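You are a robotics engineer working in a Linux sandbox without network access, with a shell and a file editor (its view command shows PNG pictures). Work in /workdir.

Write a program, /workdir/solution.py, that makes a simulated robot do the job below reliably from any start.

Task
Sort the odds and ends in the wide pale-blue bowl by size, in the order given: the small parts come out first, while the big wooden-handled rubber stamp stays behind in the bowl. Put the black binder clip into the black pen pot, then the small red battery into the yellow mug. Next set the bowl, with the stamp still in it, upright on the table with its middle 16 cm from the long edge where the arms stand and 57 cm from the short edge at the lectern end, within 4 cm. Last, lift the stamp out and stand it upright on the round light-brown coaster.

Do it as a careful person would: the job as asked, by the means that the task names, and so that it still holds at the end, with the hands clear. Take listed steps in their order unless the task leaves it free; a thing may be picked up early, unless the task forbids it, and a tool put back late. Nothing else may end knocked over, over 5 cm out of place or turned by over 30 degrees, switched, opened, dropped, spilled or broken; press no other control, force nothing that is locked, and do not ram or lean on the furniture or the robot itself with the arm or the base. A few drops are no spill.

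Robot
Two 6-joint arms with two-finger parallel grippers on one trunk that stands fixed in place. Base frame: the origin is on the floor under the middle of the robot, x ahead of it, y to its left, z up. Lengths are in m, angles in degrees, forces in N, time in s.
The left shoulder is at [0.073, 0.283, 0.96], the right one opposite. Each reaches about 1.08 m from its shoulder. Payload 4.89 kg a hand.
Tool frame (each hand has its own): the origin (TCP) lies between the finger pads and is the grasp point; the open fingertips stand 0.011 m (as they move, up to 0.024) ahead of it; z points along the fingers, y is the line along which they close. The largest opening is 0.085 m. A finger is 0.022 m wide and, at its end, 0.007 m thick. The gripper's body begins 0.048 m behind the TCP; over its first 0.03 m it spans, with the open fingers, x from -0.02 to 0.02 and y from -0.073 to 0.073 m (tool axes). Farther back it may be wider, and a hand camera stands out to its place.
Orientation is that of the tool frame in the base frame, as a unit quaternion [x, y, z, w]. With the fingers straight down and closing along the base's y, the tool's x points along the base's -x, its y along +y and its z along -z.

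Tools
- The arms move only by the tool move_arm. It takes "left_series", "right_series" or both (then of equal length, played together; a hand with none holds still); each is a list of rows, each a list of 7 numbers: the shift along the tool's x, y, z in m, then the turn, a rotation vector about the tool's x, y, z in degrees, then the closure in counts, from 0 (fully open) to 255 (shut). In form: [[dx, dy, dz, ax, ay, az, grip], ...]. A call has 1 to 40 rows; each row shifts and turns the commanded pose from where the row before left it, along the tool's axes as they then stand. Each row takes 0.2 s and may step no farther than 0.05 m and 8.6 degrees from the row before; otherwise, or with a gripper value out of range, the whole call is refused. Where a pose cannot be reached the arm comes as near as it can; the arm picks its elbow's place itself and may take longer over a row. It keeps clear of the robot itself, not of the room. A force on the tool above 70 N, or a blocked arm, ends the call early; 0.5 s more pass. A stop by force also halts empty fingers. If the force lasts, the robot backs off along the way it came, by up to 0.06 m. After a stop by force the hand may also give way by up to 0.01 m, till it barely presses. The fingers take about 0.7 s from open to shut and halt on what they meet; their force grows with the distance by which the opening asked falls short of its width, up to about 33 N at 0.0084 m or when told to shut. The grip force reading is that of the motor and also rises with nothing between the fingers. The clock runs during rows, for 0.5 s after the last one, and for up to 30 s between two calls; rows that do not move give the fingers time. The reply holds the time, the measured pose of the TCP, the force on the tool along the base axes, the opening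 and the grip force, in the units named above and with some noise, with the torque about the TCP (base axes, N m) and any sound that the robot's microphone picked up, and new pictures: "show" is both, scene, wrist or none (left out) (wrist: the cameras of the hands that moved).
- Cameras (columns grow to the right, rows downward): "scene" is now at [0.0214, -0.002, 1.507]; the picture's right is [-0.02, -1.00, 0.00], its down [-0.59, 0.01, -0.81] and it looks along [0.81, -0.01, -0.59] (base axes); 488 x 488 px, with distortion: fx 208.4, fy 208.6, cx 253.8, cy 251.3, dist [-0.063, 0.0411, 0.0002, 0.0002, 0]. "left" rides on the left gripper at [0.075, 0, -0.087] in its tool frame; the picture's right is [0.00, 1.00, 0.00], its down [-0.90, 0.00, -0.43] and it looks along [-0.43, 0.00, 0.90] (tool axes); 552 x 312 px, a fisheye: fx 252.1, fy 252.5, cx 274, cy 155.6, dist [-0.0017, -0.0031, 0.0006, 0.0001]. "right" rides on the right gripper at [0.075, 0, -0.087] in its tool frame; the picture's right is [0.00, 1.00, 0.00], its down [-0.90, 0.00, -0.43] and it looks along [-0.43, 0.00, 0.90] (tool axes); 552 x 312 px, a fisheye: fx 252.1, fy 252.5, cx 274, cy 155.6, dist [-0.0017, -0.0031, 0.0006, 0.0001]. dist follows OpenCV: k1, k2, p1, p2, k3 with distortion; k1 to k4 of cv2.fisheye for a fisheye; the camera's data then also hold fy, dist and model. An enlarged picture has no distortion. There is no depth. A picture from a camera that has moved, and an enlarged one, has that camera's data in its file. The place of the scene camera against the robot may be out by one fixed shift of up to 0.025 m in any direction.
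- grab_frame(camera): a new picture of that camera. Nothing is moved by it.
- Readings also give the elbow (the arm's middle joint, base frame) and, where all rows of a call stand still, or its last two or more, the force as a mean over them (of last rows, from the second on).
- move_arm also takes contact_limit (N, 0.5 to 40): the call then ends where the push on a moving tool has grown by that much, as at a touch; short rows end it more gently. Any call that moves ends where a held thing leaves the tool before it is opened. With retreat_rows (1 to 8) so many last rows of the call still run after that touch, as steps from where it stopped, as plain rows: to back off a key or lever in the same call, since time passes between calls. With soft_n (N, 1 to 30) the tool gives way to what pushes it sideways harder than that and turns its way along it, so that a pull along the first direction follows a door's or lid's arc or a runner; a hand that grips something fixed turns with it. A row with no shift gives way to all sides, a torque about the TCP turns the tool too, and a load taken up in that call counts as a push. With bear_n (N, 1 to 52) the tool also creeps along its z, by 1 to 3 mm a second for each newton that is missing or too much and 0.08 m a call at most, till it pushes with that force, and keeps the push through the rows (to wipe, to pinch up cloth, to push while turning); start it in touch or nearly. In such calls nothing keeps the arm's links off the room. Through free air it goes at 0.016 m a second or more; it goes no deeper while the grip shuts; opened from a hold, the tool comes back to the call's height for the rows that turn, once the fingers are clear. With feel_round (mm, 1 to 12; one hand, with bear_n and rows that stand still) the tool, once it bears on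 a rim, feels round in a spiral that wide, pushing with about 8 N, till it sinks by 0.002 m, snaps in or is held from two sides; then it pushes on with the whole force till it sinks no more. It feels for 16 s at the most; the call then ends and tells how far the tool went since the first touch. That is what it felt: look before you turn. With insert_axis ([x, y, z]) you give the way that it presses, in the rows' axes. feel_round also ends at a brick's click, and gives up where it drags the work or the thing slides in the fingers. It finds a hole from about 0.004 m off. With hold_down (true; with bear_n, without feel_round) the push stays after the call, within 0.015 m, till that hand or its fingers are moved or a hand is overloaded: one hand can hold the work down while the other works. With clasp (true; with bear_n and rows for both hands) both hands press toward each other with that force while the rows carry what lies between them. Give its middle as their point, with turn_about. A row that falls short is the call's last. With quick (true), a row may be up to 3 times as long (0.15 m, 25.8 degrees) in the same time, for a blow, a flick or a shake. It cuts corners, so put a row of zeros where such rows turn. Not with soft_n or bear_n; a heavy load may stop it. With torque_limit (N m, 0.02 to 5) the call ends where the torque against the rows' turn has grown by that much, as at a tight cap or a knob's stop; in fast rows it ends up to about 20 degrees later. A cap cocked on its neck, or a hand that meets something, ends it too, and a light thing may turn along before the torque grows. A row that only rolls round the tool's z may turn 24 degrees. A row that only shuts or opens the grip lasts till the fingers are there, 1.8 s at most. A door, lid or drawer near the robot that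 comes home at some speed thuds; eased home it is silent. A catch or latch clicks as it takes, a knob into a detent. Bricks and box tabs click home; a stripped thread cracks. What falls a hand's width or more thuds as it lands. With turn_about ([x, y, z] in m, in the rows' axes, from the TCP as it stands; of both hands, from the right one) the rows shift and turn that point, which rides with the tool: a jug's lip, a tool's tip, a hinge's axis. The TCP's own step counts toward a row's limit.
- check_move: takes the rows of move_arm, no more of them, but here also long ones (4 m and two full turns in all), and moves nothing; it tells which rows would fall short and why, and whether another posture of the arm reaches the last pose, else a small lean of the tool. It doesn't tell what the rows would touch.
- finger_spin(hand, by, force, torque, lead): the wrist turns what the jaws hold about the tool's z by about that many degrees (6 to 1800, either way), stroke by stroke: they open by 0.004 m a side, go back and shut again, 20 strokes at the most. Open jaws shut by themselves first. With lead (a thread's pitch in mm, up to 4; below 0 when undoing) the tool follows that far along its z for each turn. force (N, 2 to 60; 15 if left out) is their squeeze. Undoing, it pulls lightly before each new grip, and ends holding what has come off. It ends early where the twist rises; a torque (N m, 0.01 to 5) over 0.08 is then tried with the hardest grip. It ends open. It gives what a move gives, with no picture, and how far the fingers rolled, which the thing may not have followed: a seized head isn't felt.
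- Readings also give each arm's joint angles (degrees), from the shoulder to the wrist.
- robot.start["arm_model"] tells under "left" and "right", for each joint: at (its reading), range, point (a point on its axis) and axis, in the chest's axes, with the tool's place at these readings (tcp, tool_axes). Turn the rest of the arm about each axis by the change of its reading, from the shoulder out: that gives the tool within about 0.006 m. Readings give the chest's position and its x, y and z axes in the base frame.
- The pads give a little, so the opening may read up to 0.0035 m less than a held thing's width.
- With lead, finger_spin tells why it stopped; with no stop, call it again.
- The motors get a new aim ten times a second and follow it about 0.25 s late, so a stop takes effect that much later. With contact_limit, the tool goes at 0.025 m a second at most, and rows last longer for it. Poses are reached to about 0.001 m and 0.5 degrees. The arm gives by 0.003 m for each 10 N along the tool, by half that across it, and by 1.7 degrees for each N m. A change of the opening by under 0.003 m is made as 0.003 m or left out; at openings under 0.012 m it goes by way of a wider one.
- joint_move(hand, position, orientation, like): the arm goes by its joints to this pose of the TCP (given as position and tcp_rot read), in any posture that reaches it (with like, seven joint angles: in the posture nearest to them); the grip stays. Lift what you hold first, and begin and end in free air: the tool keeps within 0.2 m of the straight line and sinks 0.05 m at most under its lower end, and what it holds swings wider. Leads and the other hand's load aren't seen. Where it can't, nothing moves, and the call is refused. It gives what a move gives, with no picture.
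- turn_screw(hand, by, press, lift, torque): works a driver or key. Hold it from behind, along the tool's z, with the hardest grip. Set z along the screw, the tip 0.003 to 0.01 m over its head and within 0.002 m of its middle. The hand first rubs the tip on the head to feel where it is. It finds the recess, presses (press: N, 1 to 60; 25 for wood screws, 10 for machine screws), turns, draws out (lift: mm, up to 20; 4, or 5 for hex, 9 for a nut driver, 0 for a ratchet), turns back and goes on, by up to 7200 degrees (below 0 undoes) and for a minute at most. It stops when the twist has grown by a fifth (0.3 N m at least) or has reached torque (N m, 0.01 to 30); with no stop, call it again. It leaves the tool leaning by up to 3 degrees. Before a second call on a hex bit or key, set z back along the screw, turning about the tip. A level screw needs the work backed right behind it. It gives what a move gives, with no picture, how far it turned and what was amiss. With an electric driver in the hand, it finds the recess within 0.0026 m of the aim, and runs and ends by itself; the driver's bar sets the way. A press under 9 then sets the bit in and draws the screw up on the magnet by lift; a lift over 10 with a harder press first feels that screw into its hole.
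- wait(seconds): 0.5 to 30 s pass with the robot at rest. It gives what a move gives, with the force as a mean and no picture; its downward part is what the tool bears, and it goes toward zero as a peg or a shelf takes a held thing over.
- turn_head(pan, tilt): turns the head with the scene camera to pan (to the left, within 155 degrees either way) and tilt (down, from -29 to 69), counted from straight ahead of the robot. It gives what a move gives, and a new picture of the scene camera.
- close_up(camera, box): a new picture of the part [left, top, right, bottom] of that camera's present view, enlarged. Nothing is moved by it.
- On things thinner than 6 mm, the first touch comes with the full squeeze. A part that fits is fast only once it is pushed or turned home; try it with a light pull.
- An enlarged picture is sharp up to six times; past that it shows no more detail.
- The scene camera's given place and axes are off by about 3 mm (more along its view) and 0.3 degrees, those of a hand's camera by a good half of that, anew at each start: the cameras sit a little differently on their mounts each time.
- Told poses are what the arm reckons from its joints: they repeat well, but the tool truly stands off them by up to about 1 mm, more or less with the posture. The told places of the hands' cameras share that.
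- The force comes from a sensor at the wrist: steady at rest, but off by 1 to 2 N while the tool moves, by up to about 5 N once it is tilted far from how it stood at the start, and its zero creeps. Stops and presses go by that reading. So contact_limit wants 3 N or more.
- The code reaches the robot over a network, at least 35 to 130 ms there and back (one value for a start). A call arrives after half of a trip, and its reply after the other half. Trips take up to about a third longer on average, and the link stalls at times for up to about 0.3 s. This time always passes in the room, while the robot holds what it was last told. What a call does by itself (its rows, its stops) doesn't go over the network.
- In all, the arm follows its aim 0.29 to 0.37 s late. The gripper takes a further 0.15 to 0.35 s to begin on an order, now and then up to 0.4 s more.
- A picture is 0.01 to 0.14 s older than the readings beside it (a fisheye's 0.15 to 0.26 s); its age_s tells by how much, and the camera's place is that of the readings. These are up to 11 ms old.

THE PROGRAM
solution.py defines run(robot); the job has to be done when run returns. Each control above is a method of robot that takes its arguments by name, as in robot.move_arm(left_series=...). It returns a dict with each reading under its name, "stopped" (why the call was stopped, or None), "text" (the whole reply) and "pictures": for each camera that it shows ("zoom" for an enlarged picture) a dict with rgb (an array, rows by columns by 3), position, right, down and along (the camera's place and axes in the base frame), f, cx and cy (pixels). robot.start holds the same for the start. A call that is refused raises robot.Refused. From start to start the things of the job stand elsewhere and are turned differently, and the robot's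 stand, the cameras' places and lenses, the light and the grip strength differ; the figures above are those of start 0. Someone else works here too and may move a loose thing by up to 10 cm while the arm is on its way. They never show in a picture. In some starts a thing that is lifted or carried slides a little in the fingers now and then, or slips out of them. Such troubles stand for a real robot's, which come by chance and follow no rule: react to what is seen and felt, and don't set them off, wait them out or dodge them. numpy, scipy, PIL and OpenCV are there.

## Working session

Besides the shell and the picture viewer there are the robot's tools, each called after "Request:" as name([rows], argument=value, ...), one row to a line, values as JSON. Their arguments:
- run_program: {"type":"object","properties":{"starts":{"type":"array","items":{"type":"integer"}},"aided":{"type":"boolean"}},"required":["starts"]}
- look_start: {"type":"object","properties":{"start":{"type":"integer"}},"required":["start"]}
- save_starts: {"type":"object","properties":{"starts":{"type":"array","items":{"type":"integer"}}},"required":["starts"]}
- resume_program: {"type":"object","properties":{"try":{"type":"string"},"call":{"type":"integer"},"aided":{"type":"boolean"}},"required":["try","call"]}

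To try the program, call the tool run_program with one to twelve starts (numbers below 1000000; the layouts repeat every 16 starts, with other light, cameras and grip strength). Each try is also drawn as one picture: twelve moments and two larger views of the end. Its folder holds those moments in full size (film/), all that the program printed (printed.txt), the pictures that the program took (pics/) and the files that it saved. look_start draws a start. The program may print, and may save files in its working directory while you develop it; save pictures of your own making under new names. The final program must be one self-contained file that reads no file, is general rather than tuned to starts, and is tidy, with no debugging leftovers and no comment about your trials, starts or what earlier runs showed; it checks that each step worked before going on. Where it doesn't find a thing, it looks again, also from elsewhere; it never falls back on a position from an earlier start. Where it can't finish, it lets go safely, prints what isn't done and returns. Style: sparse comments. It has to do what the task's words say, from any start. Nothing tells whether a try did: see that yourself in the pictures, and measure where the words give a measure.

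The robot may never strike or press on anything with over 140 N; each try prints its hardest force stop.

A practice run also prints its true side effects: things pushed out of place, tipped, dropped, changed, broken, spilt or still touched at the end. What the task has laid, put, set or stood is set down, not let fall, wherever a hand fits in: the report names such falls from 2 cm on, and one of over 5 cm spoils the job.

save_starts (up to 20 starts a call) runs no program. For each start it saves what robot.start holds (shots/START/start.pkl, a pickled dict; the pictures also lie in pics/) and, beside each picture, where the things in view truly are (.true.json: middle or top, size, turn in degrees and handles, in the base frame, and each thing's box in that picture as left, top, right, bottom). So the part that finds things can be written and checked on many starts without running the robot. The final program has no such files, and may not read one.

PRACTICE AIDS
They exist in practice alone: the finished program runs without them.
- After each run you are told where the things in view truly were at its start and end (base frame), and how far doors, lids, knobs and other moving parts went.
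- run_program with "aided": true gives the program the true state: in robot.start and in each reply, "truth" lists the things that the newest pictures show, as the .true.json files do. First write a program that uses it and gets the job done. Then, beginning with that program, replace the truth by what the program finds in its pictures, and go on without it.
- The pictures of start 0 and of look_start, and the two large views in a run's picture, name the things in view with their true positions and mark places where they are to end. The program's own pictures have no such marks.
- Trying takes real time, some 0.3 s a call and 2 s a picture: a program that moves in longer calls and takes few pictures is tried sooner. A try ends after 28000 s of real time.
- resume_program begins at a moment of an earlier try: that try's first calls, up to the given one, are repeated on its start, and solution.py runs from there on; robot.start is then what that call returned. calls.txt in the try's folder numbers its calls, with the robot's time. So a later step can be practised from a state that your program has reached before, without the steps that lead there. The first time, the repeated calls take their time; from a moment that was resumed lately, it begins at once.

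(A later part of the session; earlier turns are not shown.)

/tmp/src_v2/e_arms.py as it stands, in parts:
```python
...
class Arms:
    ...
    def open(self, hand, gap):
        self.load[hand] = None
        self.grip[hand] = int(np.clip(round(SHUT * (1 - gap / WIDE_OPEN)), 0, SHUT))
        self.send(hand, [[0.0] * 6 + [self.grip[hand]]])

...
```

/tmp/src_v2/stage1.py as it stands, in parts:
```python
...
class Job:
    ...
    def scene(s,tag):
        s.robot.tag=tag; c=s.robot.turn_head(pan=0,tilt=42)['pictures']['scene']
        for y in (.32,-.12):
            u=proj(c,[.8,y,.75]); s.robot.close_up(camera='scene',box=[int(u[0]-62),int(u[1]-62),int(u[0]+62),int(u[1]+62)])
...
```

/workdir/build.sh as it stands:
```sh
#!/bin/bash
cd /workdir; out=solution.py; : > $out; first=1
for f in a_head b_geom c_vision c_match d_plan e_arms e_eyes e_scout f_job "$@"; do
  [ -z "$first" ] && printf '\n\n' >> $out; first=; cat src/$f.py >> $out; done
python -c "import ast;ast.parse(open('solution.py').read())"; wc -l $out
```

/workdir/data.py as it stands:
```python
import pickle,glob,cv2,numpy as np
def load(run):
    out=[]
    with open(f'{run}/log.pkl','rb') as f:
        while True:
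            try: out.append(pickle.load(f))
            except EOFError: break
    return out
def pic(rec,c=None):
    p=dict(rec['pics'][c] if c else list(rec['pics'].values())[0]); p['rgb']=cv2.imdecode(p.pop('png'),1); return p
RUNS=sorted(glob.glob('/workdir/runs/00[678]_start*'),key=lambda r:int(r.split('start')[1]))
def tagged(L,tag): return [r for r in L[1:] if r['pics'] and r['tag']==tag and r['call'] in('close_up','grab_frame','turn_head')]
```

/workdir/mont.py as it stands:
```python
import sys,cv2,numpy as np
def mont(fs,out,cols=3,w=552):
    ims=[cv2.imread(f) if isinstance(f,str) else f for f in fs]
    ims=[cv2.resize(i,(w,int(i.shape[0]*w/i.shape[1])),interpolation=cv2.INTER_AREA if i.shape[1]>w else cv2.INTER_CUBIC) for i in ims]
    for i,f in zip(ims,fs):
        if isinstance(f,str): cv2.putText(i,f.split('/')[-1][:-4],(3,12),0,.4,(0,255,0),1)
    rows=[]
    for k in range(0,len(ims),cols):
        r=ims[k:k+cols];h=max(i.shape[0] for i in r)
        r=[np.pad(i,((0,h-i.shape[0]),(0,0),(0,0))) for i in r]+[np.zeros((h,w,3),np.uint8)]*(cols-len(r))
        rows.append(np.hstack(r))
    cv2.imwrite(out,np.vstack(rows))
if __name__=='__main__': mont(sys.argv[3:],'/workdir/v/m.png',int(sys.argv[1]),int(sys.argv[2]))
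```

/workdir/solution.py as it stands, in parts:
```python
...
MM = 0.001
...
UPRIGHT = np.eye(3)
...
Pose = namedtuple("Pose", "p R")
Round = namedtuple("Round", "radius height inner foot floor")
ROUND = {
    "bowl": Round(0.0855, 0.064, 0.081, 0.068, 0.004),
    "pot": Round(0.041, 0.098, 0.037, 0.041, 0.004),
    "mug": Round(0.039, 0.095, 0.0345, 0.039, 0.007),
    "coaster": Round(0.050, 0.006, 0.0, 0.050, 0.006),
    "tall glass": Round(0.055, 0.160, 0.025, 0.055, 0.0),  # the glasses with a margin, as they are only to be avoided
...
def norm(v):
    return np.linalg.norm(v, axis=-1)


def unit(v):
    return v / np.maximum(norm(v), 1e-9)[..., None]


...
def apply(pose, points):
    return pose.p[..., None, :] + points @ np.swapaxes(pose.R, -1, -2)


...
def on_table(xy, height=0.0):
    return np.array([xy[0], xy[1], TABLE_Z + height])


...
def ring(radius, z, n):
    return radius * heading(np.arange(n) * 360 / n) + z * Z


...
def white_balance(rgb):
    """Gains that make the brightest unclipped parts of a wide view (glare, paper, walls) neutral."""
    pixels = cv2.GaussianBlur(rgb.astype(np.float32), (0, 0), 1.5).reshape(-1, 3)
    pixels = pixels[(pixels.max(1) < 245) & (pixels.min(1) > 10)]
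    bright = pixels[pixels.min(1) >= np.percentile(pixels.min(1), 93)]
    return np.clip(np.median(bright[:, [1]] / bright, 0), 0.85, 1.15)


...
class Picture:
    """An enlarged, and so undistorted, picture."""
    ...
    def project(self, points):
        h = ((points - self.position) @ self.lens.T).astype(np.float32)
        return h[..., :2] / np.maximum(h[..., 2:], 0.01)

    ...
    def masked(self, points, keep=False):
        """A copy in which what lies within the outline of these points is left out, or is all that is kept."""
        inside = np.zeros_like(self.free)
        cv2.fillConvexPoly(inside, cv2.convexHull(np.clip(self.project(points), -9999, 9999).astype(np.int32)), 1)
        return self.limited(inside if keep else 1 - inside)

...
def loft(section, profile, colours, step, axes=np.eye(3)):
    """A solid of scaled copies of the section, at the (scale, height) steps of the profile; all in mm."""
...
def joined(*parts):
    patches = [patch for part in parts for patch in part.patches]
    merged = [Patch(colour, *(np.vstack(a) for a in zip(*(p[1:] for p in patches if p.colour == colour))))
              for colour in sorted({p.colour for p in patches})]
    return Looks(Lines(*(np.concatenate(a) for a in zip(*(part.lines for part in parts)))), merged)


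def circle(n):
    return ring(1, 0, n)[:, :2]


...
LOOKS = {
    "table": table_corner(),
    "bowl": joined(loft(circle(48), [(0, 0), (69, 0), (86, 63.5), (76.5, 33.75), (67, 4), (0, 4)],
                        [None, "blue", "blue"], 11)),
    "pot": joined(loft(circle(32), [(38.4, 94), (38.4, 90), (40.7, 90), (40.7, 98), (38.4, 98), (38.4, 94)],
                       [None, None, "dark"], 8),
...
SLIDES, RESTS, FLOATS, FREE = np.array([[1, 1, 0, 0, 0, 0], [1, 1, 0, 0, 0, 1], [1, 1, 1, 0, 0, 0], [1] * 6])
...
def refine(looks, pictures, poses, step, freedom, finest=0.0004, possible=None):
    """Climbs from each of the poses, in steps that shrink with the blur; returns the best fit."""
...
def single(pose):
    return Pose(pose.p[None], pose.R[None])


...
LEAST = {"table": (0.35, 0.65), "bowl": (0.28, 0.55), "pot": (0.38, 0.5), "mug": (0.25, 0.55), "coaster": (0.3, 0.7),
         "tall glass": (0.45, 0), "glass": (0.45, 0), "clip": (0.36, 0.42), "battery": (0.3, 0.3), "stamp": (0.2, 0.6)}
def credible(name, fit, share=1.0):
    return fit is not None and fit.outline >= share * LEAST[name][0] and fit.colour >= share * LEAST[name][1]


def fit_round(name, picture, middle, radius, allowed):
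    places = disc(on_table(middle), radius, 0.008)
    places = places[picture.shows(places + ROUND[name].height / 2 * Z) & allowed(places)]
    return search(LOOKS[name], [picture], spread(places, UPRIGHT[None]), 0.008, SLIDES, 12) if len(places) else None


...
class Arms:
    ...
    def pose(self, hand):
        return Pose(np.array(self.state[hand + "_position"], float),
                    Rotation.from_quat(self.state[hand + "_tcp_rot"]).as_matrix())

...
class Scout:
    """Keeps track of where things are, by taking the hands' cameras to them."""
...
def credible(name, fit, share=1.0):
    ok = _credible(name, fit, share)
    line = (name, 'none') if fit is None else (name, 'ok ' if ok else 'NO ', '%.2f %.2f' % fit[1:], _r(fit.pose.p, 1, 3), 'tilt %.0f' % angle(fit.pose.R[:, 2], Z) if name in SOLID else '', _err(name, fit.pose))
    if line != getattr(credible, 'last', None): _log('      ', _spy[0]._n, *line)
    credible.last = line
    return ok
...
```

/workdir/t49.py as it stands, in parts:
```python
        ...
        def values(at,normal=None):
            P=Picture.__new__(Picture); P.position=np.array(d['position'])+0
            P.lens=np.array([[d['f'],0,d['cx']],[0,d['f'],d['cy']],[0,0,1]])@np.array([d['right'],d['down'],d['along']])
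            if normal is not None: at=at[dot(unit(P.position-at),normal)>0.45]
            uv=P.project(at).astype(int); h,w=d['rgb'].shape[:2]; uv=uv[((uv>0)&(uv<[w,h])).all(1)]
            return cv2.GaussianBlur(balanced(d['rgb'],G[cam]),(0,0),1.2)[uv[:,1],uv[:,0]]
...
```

View /workdir/runs/041_start142/film.png

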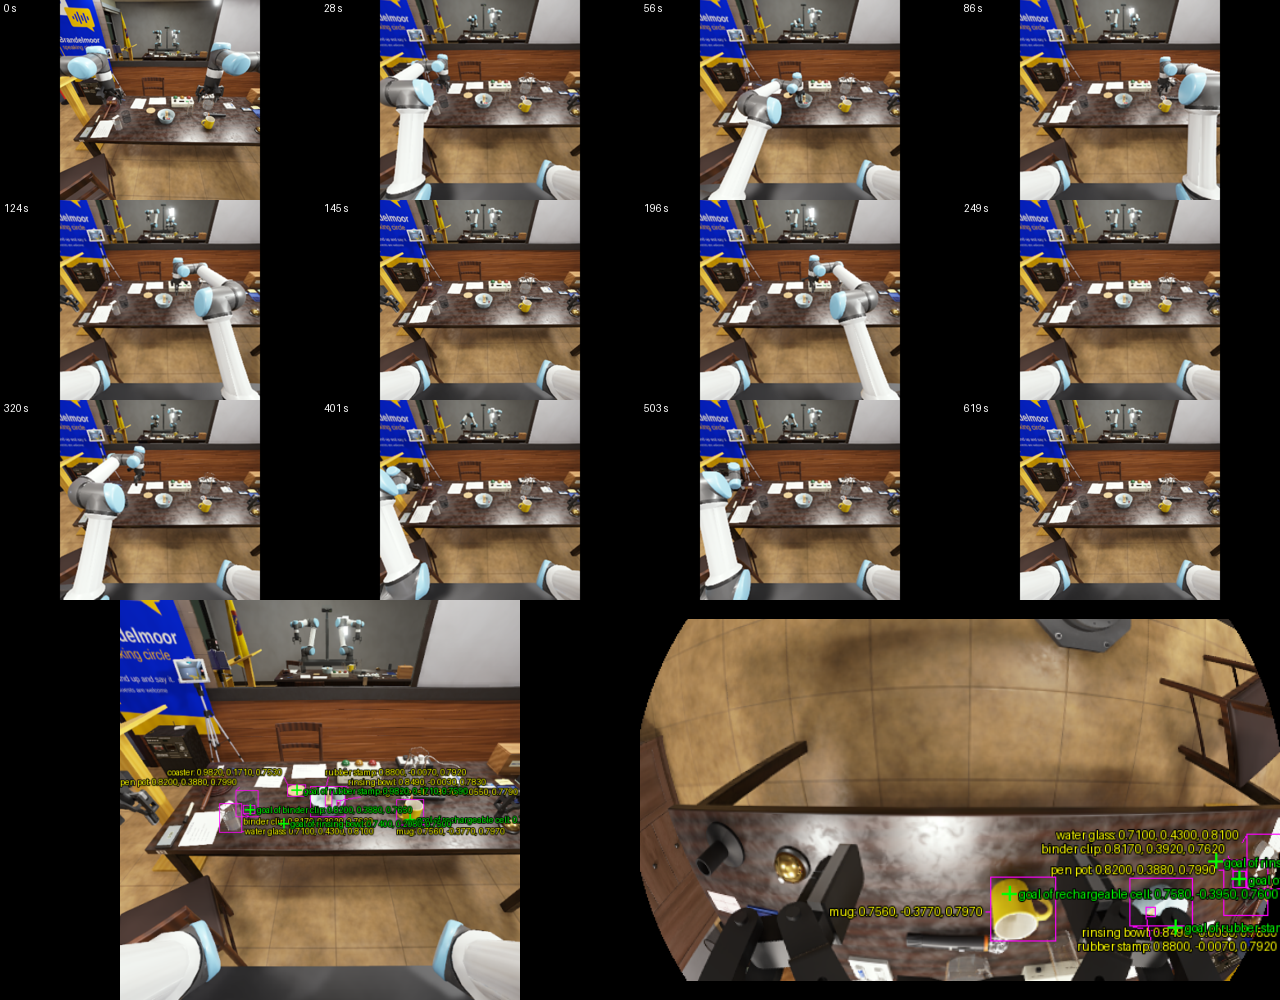

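```bash
cd /workdir && cat > /tmp/b142.py <<'EOF'
import data,numpy as np,cv2
from solution import *
L=data.load('runs/041_start142'); L0=data.load('runs/040_start142'); G={c:white_balance(data.pic(L0[0],c)['rgb']) for c in L0[0]['pics']}; print(G)
t=[]
c=np.array([0.833,-0.055,0.779])
for n in (18,20,35,42,178,185):
    r=[x for x in L if x['n']==n][0]; d=data.pic(r); p=Picture(d,G[r['kw']['camera']])
    u,v=p.project(c[None])[0].astype(int); h=int(p.f*0.04/norm(c-p.position))
    cut=lambda a: cv2.resize(cv2.copyMakeBorder(a,h,h,h,h,0)[v:v+2*h,u:u+2*h],(260,260),interpolation=cv2.INTER_AREA)
    g=lambda k: np.dstack([(p.colours[k]*255).astype(np.uint8)]*3)
    print(n,r['kw'],unit(c-p.position).round(2))
    t.append(np.vstack([cv2.resize(d['rgb'],(260,260)),cut(p.rgb.astype(np.uint8)),cut(g('red')),cut(g('pink'))]))
cv2.imwrite('v/b142.png',np.hstack(t)[...,::-1])
EOF
PYTHONPATH=.:$PYTHONPATH python /tmp/b142.py; python - <<'EOF'
import data
L=data.load('/workdir/runs/041_start142')
for k,v in L[-1]['truth'].items(): print(k,{a:b for a,b in v.items() if a in('centre','size','yaw','top')})
EOF
```

```text
{'scene': array([0.9730219, 1.       , 1.0170573], dtype=float32), 'right': array([0.97315437, 1.        , 1.0264186 ], dtype=float32), 'left': array([1.0326948, 1.       , 1.0041059], dtype=float32)}
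18 {'camera': 'right', 'box': [137, 0, 412, 190]} [-0.04 -0.25 -0.97]
20 {'camera': 'right', 'box': [179, 0, 373, 192]} [ 0.39  0.06 -0.92]
35 {'camera': 'right', 'box': [160, 0, 389, 167]} [-0.09  0.29 -0.95]
42 {'camera': 'left', 'box': [160, 0, 389, 208]} [ 0.37  0.01 -0.93]
178 {'camera': 'right', 'box': [160, 0, 389, 167]} [-0.1   0.29 -0.95]
185 {'camera': 'left', 'box': [159, 0, 387, 163]} [ 0.37  0.01 -0.93]
clip {'centre': [0.817, 0.392, 0.762], 'size': [0.032, 0.053, 0.017], 'yaw': 33.0}
pot {'centre': [0.82, 0.388, 0.799], 'size': [0.08, 0.08, 0.098], 'yaw': 33.0}
battery {'centre': [0.833, -0.055, 0.779], 'size': [0.014, 0.014, 0.05], 'yaw': 60.0}
mug {'centre': [0.756, -0.377, 0.797], 'size': [0.116, 0.078, 0.095], 'yaw': 97.0}
bowl {'centre': [0.849, -0.003, 0.783], 'size': [0.17, 0.166, 0.066], 'yaw': 1.0}
table {'top': [0.94, -0.243, 0.75], 'size': [0.7, 2.035], 'yaw': 0.0}
stamp {'centre': [0.88, -0.007, 0.792], 'size': [0.062, 0.03, 0.077], 'yaw': 1.0}
coaster {'centre': [0.982, 0.171, 0.753], 'size': [0.1, 0.1, 0.006], 'yaw': -40.0}
tall glass {'centre': [0.93, -0.25, 0.825], 'size': [0.064, 0.062, 0.15], 'yaw': 0.0}
speech length dial {'centre': [1.09, -0.102, 0.814]}
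start and stop key {'centre': [1.09, -0.242, 0.808]}
reset key {'centre': [1.09, -0.288, 0.808]}
speech timer {'centre': [1.12, -0.19, 0.793], 'size': [0.26, 0.15, 0.086], 'yaw': -90.0}
orange-ringed microphone {'centre': [0.9, -0.487, 0.772], 'size': [0.05, 0.05, 0.205], 'yaw': 90.0}
water jug {'centre': [1.008, -0.461, 0.855], 'size': [0.175, 0.119, 0.21], 'yaw': 153.0}
glass {'centre': [0.71, 0.43, 0.81], 'size': [0.064, 0.062, 0.12], 'yaw': 0.0}
evaluation form {'centre': [1.18, 0.11, 0.75]}
mobile phone {'centre': [0.655, 0.708, 0.755], 'size': [0.137, 0.07, 0.01], 'yaw': 3.0}
marker cap {'centre': [0.754, 0.683, 0.76], 'size': [0.019, 0.017, 0.04], 'yaw': -79.0}
felt marker {'centre': [0.811, 0.693, 0.758], 'size': [0.016, 0.016, 0.125], 'yaw': -79.0}
agenda {'centre': [0.71, 0.582, 0.75]}
sugar sachet {'centre': [0.865, 0.525, 0.752], 'size': [0.07, 0.035, 0.004], 'yaw': -35.0}
phone stopwatch key {'centre': [0.716, 0.711, 0.761]}
orange microphone switch {'centre': [0.9, -0.491, 0.793]}
orange microphone's battery cap {'centre': [0.9, -0.598, 0.767], 'size': [0.033, 0.033, 0.036], 'yaw': 90.0}
timing report {'centre': [1.12, 0.335, 0.75]}
timer power switch {'centre': [1.041, -0.284, 0.775]}
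wooden gavel {'centre': [0.946, 0.63, 0.786], 'size': [0.252, 0.11, 0.056], 'yaw': 0.0}
sound block {'centre': [1.02, 0.628, 0.764], 'size': [0.176, 0.176, 0.028], 'yaw': 0.0}
pen {'centre': [1.2, 0.58, 0.755], 'size': [0.142, 0.012, 0.01], 'yaw': 70.0}
timer cord {'centre': [1.21, -0.401, 0.765]}
cell charger {'centre': [1.07, -0.74, 0.765], 'size': [0.11, 0.1, 0.031], 'yaw': -90.0}
raffle ticket {'centre': [1.22, 0.685, 0.751]}
call bell {'centre': [0.7, -0.85, 0.773], 'size': [0.086, 0.086, 0.046], 'yaw': 0.0}
timer plug {'centre': [1.25, -0.5, 0.792], 'size': [0.034, 0.036, 0.043], 'yaw': 0.0}
applause cassette {'centre': [1.018, -0.91, 0.756], 'size': [0.1, 0.012, 0.064], 'yaw': 90.0}
bell plunger {'centre': [0.7, -0.85, 0.809]}
```

View /workdir/v/b142.png

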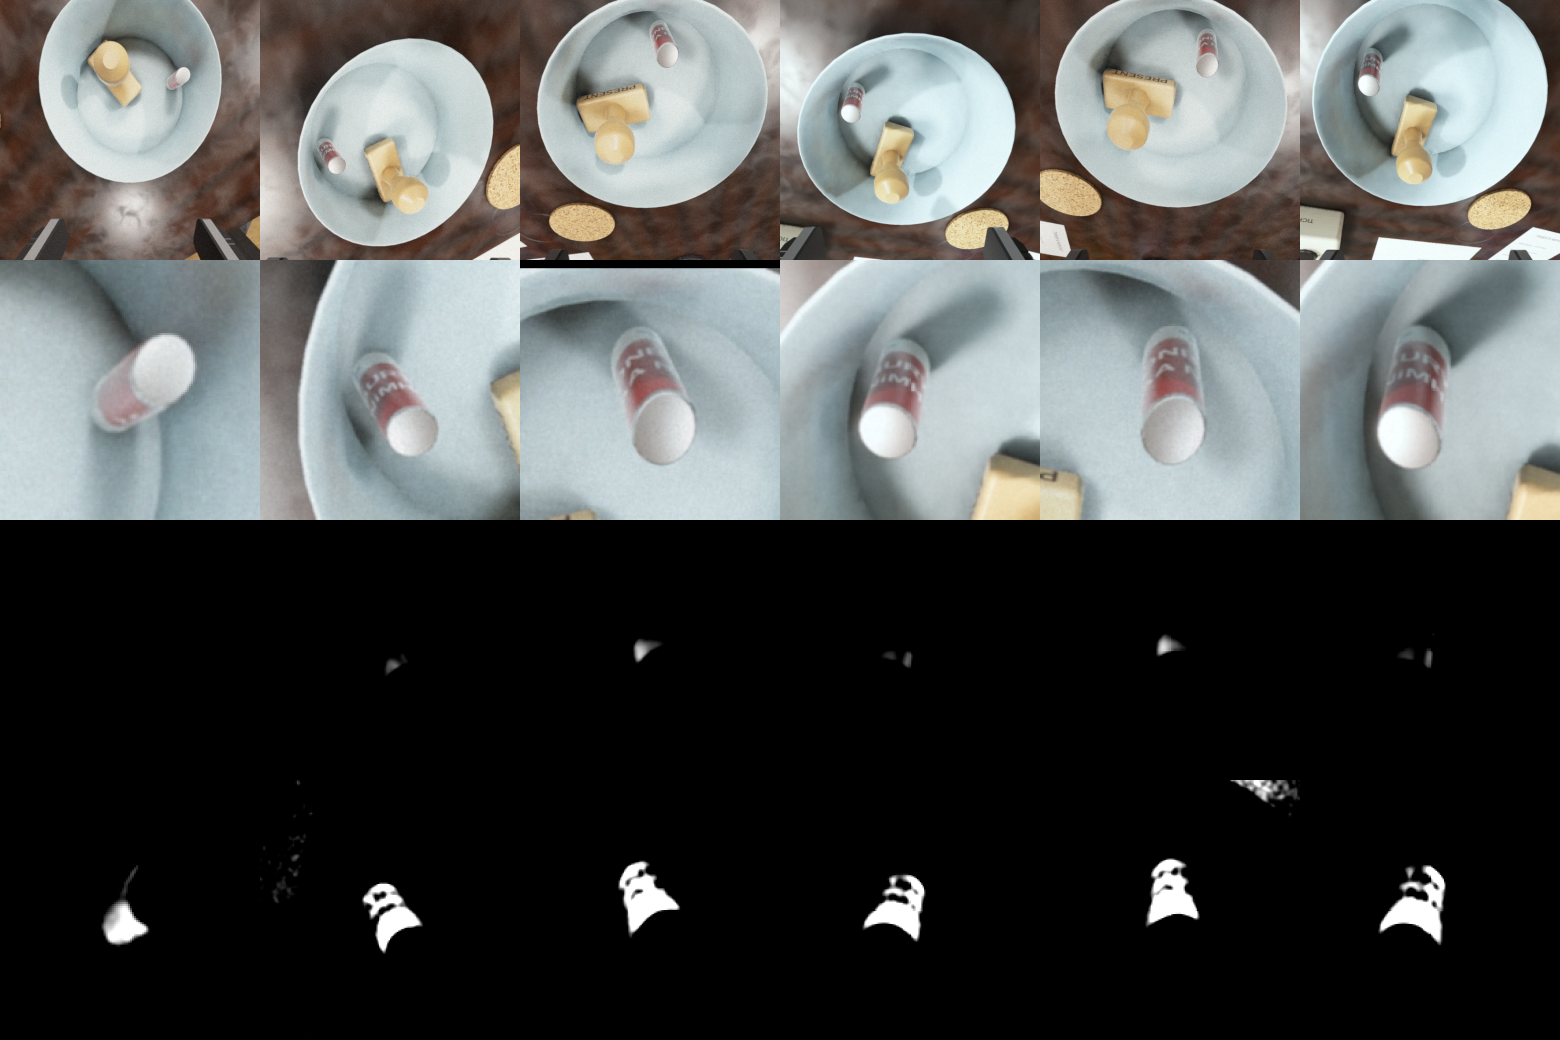

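```bash
cd /workdir && cat > /tmp/j142.py <<'EOF'
import data,numpy as np,cv2
L=data.load('runs/041_start142')
for r in L:
    if r['call']=='close_up' and r['kw']['camera']=='scene' or r['n'] in (67,93,95,99,115,117,138):
        if r['pics']:
            d=data.pic(r); print(r['n'],r['kw'],d['rgb'].shape); cv2.imwrite('/tmp/j_%03d.png'%r['n'],d['rgb'][...,::-1])
EOF
PYTHONPATH=.:$PYTHONPATH python /tmp/j142.py; python mont.py 3 600 /tmp/j_*.png; grep -l "water jug" shots/*/pics/*scene.true.json | wc -l; python - <<'EOF'
import glob,json,numpy as np
S=set()
for f in glob.glob('/workdir/shots/*/pics/*scene.true.json'):
    T=json.load(open(f)); T=T if isinstance(T,list) else T.get('things',T)
    d={t['name']:t for t in T}
    if 'water jug' in d and 'meeting table' in d: S.add((tuple((np.array(d['water jug']['centre'])-d['meeting table']['top']).round(3)),d['water jug'].get('yaw')))
    for t in T:
        if 'centre' in t and 'size' in t and 'meeting table' in d and t['centre'][2]+t['size'][-1]/2>0.86: S.add((t['name'],tuple((np.array(t['centre'])-d['meeting table']['top']).round(1).tolist()),tuple(t['size'])))
for s in S: print(s)
EOF
```

```text
12 {'camera': 'scene', 'box': [80, 173, 225, 318]} (488, 488, 3)
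13 {'camera': 'scene', 'box': [169, 168, 324, 323]} (488, 488, 3)
14 {'camera': 'scene', 'box': [267, 172, 414, 320]} (488, 488, 3)
67 {'camera': 'right', 'box': [125, 0, 422, 245]} (552, 552, 3)
93 {'camera': 'right', 'box': [125, 0, 422, 245]} (552, 552, 3)
95 {'camera': 'right', 'box': [207, 27, 345, 166]} (552, 552, 3)
99 {'camera': 'right', 'box': [205, 27, 344, 166]} (552, 552, 3)
117 {'camera': 'right', 'box': [125, 0, 422, 245]} (552, 552, 3)
138 {'camera': 'right', 'box': [126, 0, 423, 245]} (552, 552, 3)
0
('orange-ringed microphone', (-0.0, -0.2, 0.0), (0.05, 0.05, 0.205))
('tall glass', (-0.0, -0.0, 0.1), (0.064, 0.062, 0.15))
('water glass', (-0.2, 0.7, 0.1), (0.064, 0.062, 0.12))
```

View /workdir/v/m.png

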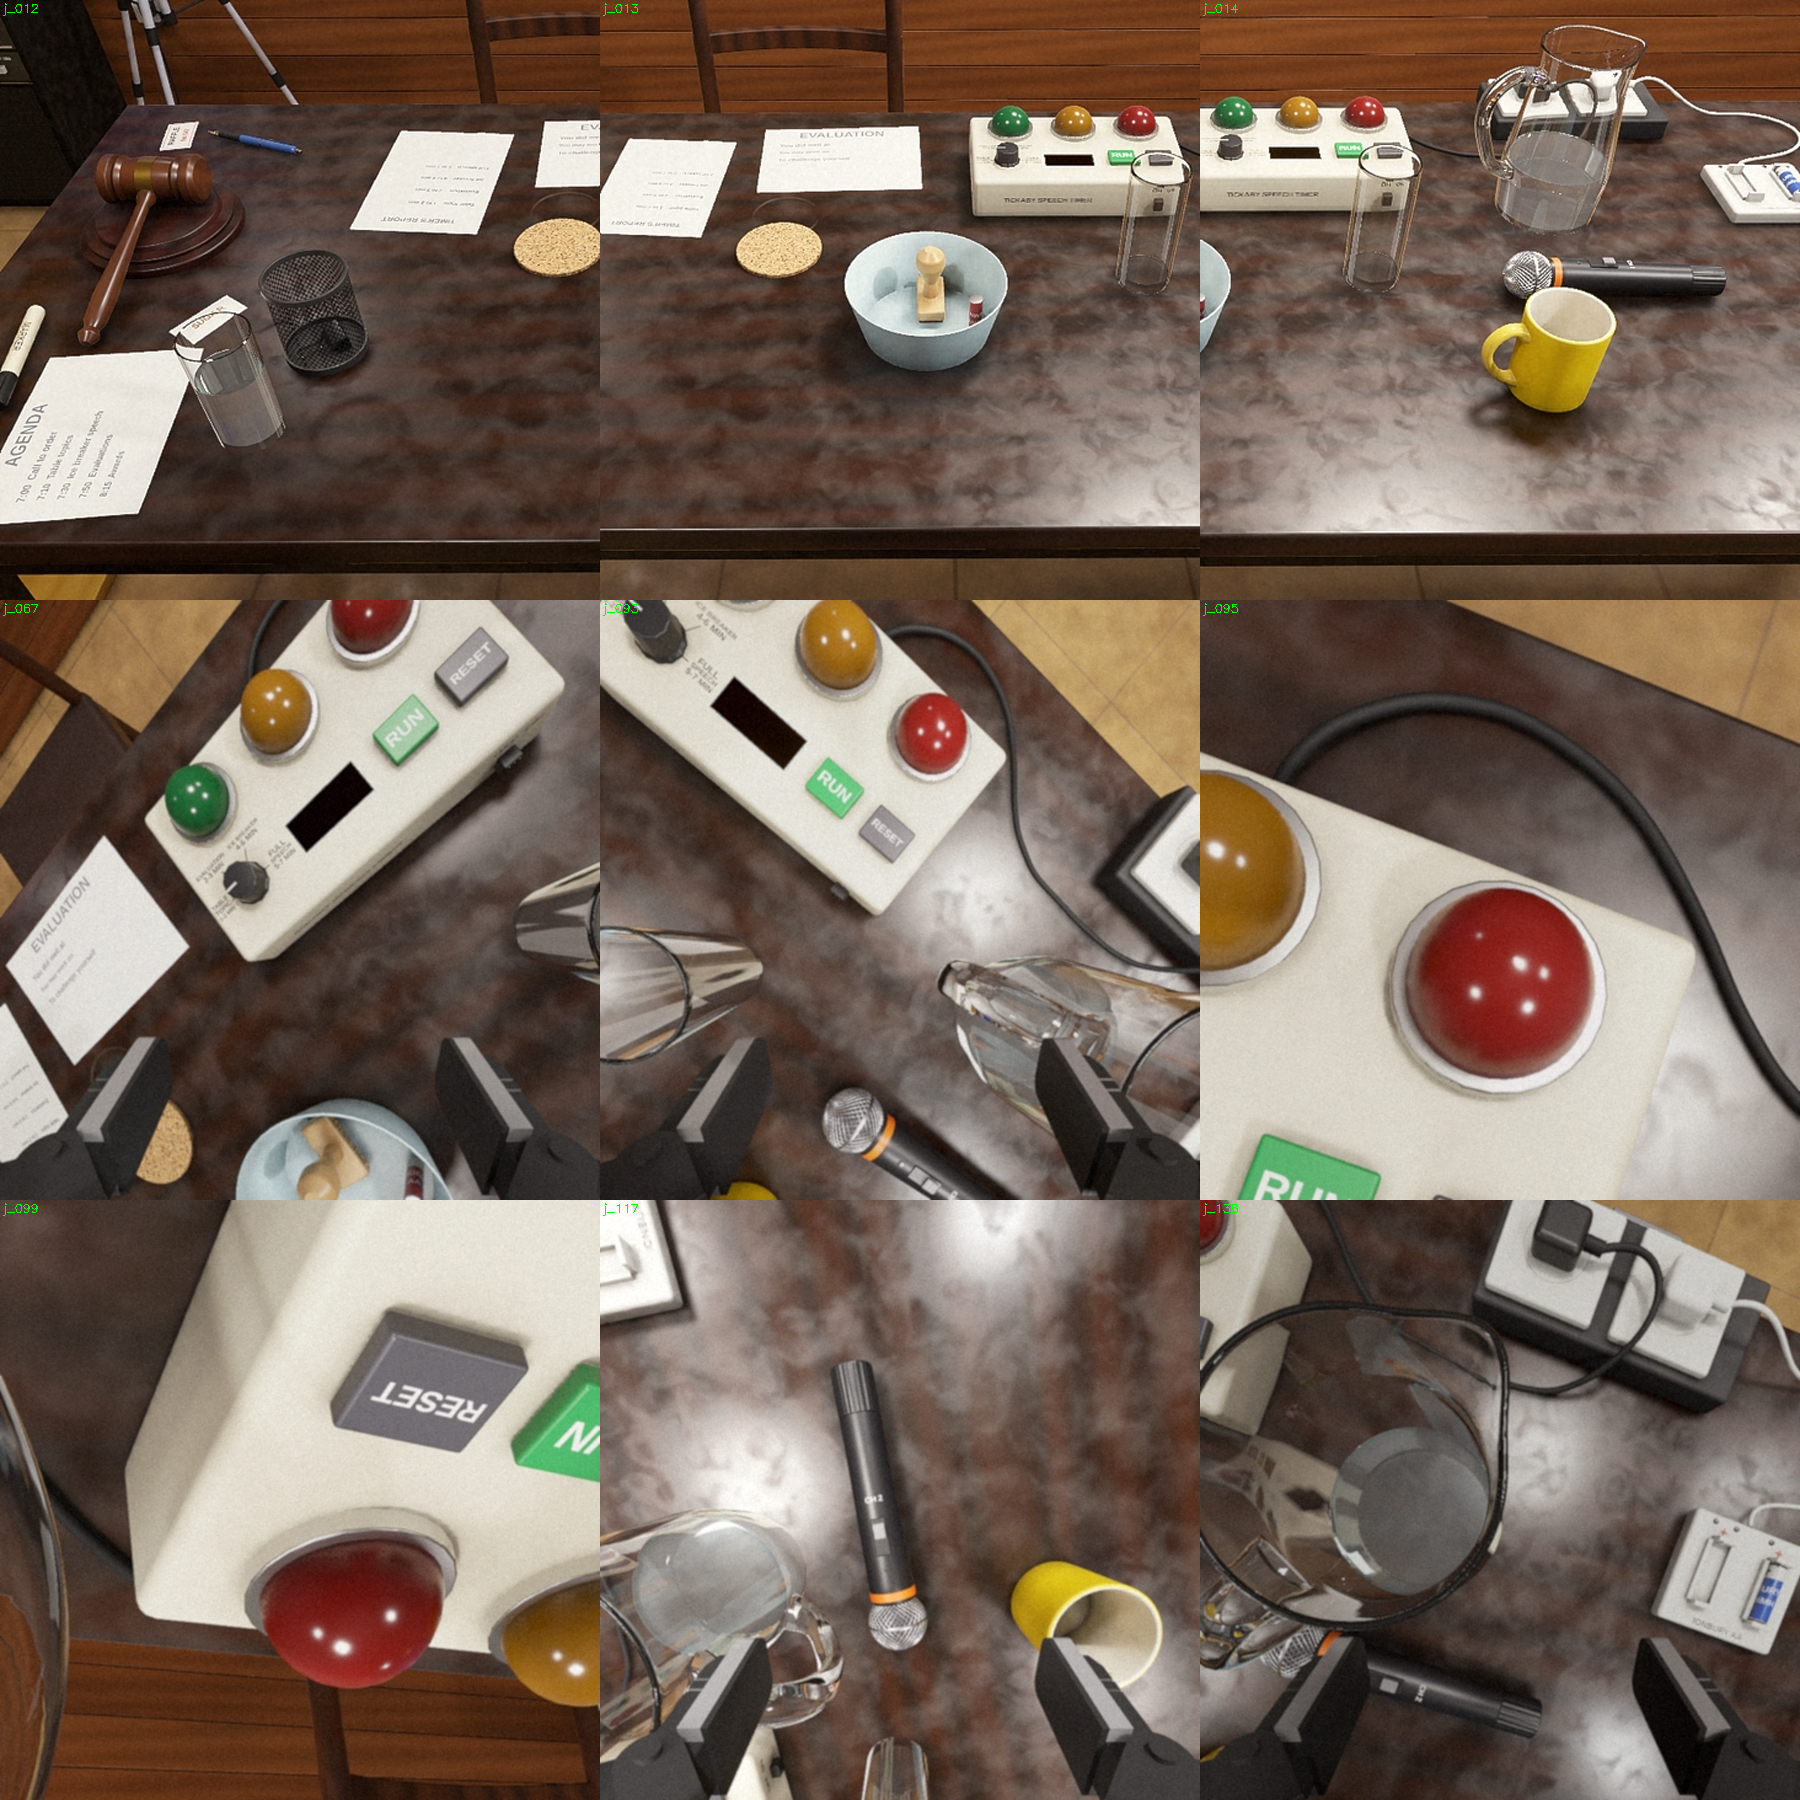

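```bash
cd /workdir && cat > /tmp/j2.py <<'EOF'
import data,numpy as np,cv2,glob,pickle
from solution import *
runs={r.split('start')[1]:r for r in sorted(glob.glob('runs/0[234][0-9]_start*')) if glob.glob(r+'/log.pkl') and '030_' not in r and '041_' not in r}
out=[]
for run in runs.values():
    L=[]
    with open(run+'/log.pkl','rb') as f:
        for _ in range(18):
            try: L.append(pickle.load(f))
            except EOFError: break
    S=[r for r in L if r['call']=='close_up' and r['kw']['camera']=='scene']
    if len(S)<3 or 'table' not in L[-1]['truth'] or 'scene' not in L[0]['pics']: continue
    out.append(dict(run=run,pics=[data.pic(r) for r in S[:3]],gains=white_balance(data.pic(L[0],'scene')['rgb']),top=np.array(L[-1]['truth']['table']['top']),truth=L[-1]['truth']))
pickle.dump(out,open('/tmp/scenes.pkl','wb')); print(len(out))
t=[]
prof=[(0,0),(57,0),(59.5,60),(47,165),(52,210),(0,210)]
lk=joined(loft(circle(32),prof,[],6))
for o in out[::9][:6]:
    p=Picture(o['pics'][2],o['gains']); at=on_table(o['top']+[.11,-.207-.028,0])
    f=refine(lk,[p],single(Pose(at,UPRIGHT)),0.008,SLIDES); print(o['run'],(f.pose.p-at).round(3),f.outline)
    u,v=p.project((at+.1*Z)[None])[0].astype(int); h=100
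    im=cv2.resize(cv2.copyMakeBorder(p.rgb.astype(np.uint8),h,h,h,h,0)[v:v+2*h,u:u+2*h],None,fx=3,fy=3,interpolation=cv2.INTER_CUBIC); im2=im.copy()
    for s,z in prof[1:-1]:
        for q in p.project(f.pose.p+ring(s*MM,z*MM,48)): cv2.circle(im2,tuple(((q-[u-h,v-h]+.5)*3).astype(int).tolist()),1,(0,255,0),-1)
    t.append(np.vstack([im,im2]))
cv2.imwrite('v/j2.png',np.hstack(t[:3])[...,::-1])
EOF
./build.sh; PYTHONPATH=.:$PYTHONPATH python /tmp/j2.py
```

```text
1737 solution.py
52
runs/022_start1 [-0.001  0.015  0.   ] 0.38345787258993475
runs/025_start37 [0.004 0.001 0.   ] 0.43483617178538786
runs/024_start0 [-0.001  0.01   0.   ] 0.4482374724427962
runs/032_start113 [-0.005  0.012  0.   ] 0.3701564911305276
runs/031_start54 [-0.014  0.009  0.   ] 0.4189451947441914
runs/040_start142 [0.    0.012 0.   ] 0.5326391532919795
```

View /workdir/v/j2.png

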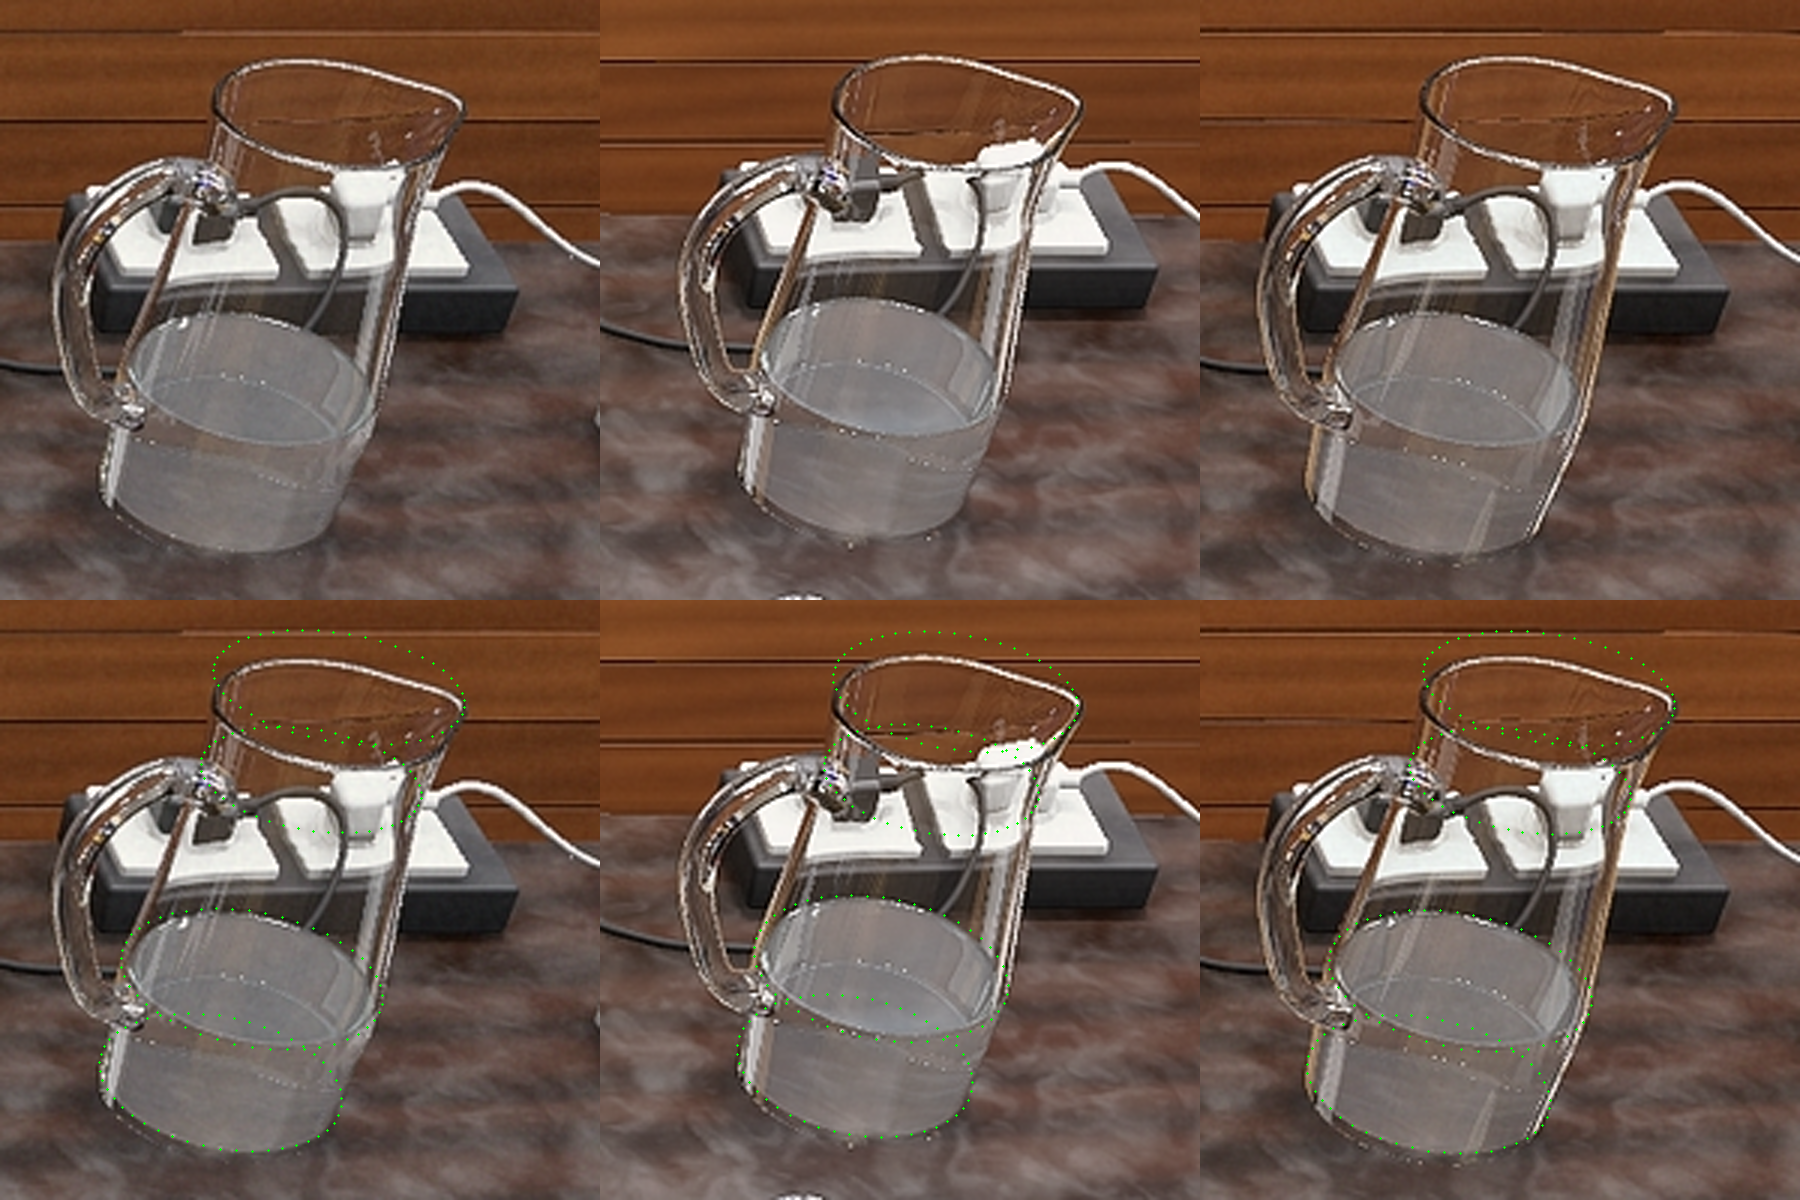

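```bash
cd /workdir && cat > /tmp/j3.py <<'EOF'
import numpy as np,pickle
from solution import *
O=pickle.load(open('/tmp/scenes.pkl','rb'))[::5]
P=[Picture(o['pics'][2],o['gains']) for o in O]; A=[on_table(o['top']+[.11,-.207-.02,0]) for o in O]
def looks(x):
    return joined(loft(circle(32),[(0,0),(x[0],0),(x[1],x[2]),(x[3],x[4]),(x[5],x[6]),(0,x[6])],[],6))
def val(x):
    lk=looks(x); return np.mean([refine(lk,[p],single(Pose(a,UPRIGHT)),0.008,SLIDES,0.001).outline for p,a in zip(P,A)])
x=np.array([56,59,60,45,165,47,202.]); best=val(x); print(best)
for step in (3,2,1):
    for _ in range(2):
        for i in range(len(x)):
            for s in (-1,1):
                y=x.copy(); y[i]+=s*step*(4 if i in(2,4) else 1); v=val(y)
                if v>best+.001: best,x=v,y; break
    print(step,x,best,flush=True)
EOF
PYTHONPATH=.:$PYTHONPATH timeout 500 python /tmp/j3.py
```

```text
0.5676553099034867
3 [ 53.  59.  48.  45. 165.  50. 202.] 0.6005729257607787
2 [ 53.  59.  48.  45. 165.  50. 204.] 0.6036393888490728
1 [ 52.  59.  48.  45. 165.  50. 204.] 0.6062169193265965
```

```bash
cd /workdir && cat > /tmp/j4.py <<'EOF'
import numpy as np,pickle,time
import solution as S
from solution import *
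from multiprocessing import Pool
S.LOOKS['jug']=joined(loft(circle(32),[(0,0),(52,0),(59,48),(45,165),(50,204),(0,204)],[],8))
S.ROUND['jug']=Round(0.125,0.225,0.025,0.125,0.0); S.LEAST['jug']=(0.42,0)
O=pickle.load(open('/tmp/scenes.pkl','rb'))
def job(o):
    sc=Scout.__new__(Scout); sc.table=Pose(on_table(o['top']+[-.36,1.026,0]),UPRIGHT)
    pictures=[Picture(p,o['gains']) for p in o['pics']]
    targets=[apply(sc.table,np.array([[0.3,y,0]]))[0] for y in (-0.35,-0.75,-1.15)]
    at=on_table(o['top']+[.11,-.227,0]); res={}
    for name in ("bowl","mug","pot","coaster","jug","tall glass","glass"):
        t=time.process_time()
        fits=[fit_round(name,p,t_,0.4,sc.on_top) for p,t_ in zip(pictures,targets)]
        res[name]=[(round(float(f.outline),2),f.pose.p[:2].round(3)) for f in fits]
        if name=='jug': res['t']=time.process_time()-t
        fits=[f for f in fits if credible(name,f)]
        if fits:
            pose=max(fits,key=merit).pose
            pictures=[p.masked(apply(pose,LOOKS[name].lines.at*1.08)) for p in pictures]
    def split(name,at):
        return max([v for v,p in res[name] if norm(p-at[:2])<.035]+[0]),max([v for v,p in res[name] if norm(p-at[:2])>=.035]+[0])
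    return o['run'],split('jug',at),split('tall glass',o['top']+[-.01,-.007,0]),split('glass',o['top']+[-.23,.673,0]),res['t'],[ (p-at[:2]).round(3) for v,p in res['jug']][2]
with Pool(2) as pool: R=pool.map(job,O)
for k,n in ((1,'jug'),(2,'tall'),(3,'glass')):
    A=np.array([r[k] for r in R]); print(n,'true',np.percentile(A[:,0],[0,2,5,10,50]).round(2),'false',np.percentile(A[:,1],[50,90,98,100]).round(2))
print(np.mean([r[4] for r in R]),np.abs([r[5] for r in R]).max(0))
for r in R:
    if r[1][0]<.47 or r[2][0]<.47 or r[3][0]<.47: print(r[:4])
EOF
PYTHONPATH=.:$PYTHONPATH timeout 560 python /tmp/j4.py
```

```text
jug true [0.53 0.53 0.55 0.56 0.62] false [0.33 0.36 0.4  0.4 ]
tall true [0.47 0.47 0.5  0.52 0.57] false [0.41 0.44 0.46 0.47]
glass true [0.48 0.51 0.52 0.54 0.59] false [0.37 0.41 0.42 0.44]
0.5953209806153847 [0.019 0.017]
```

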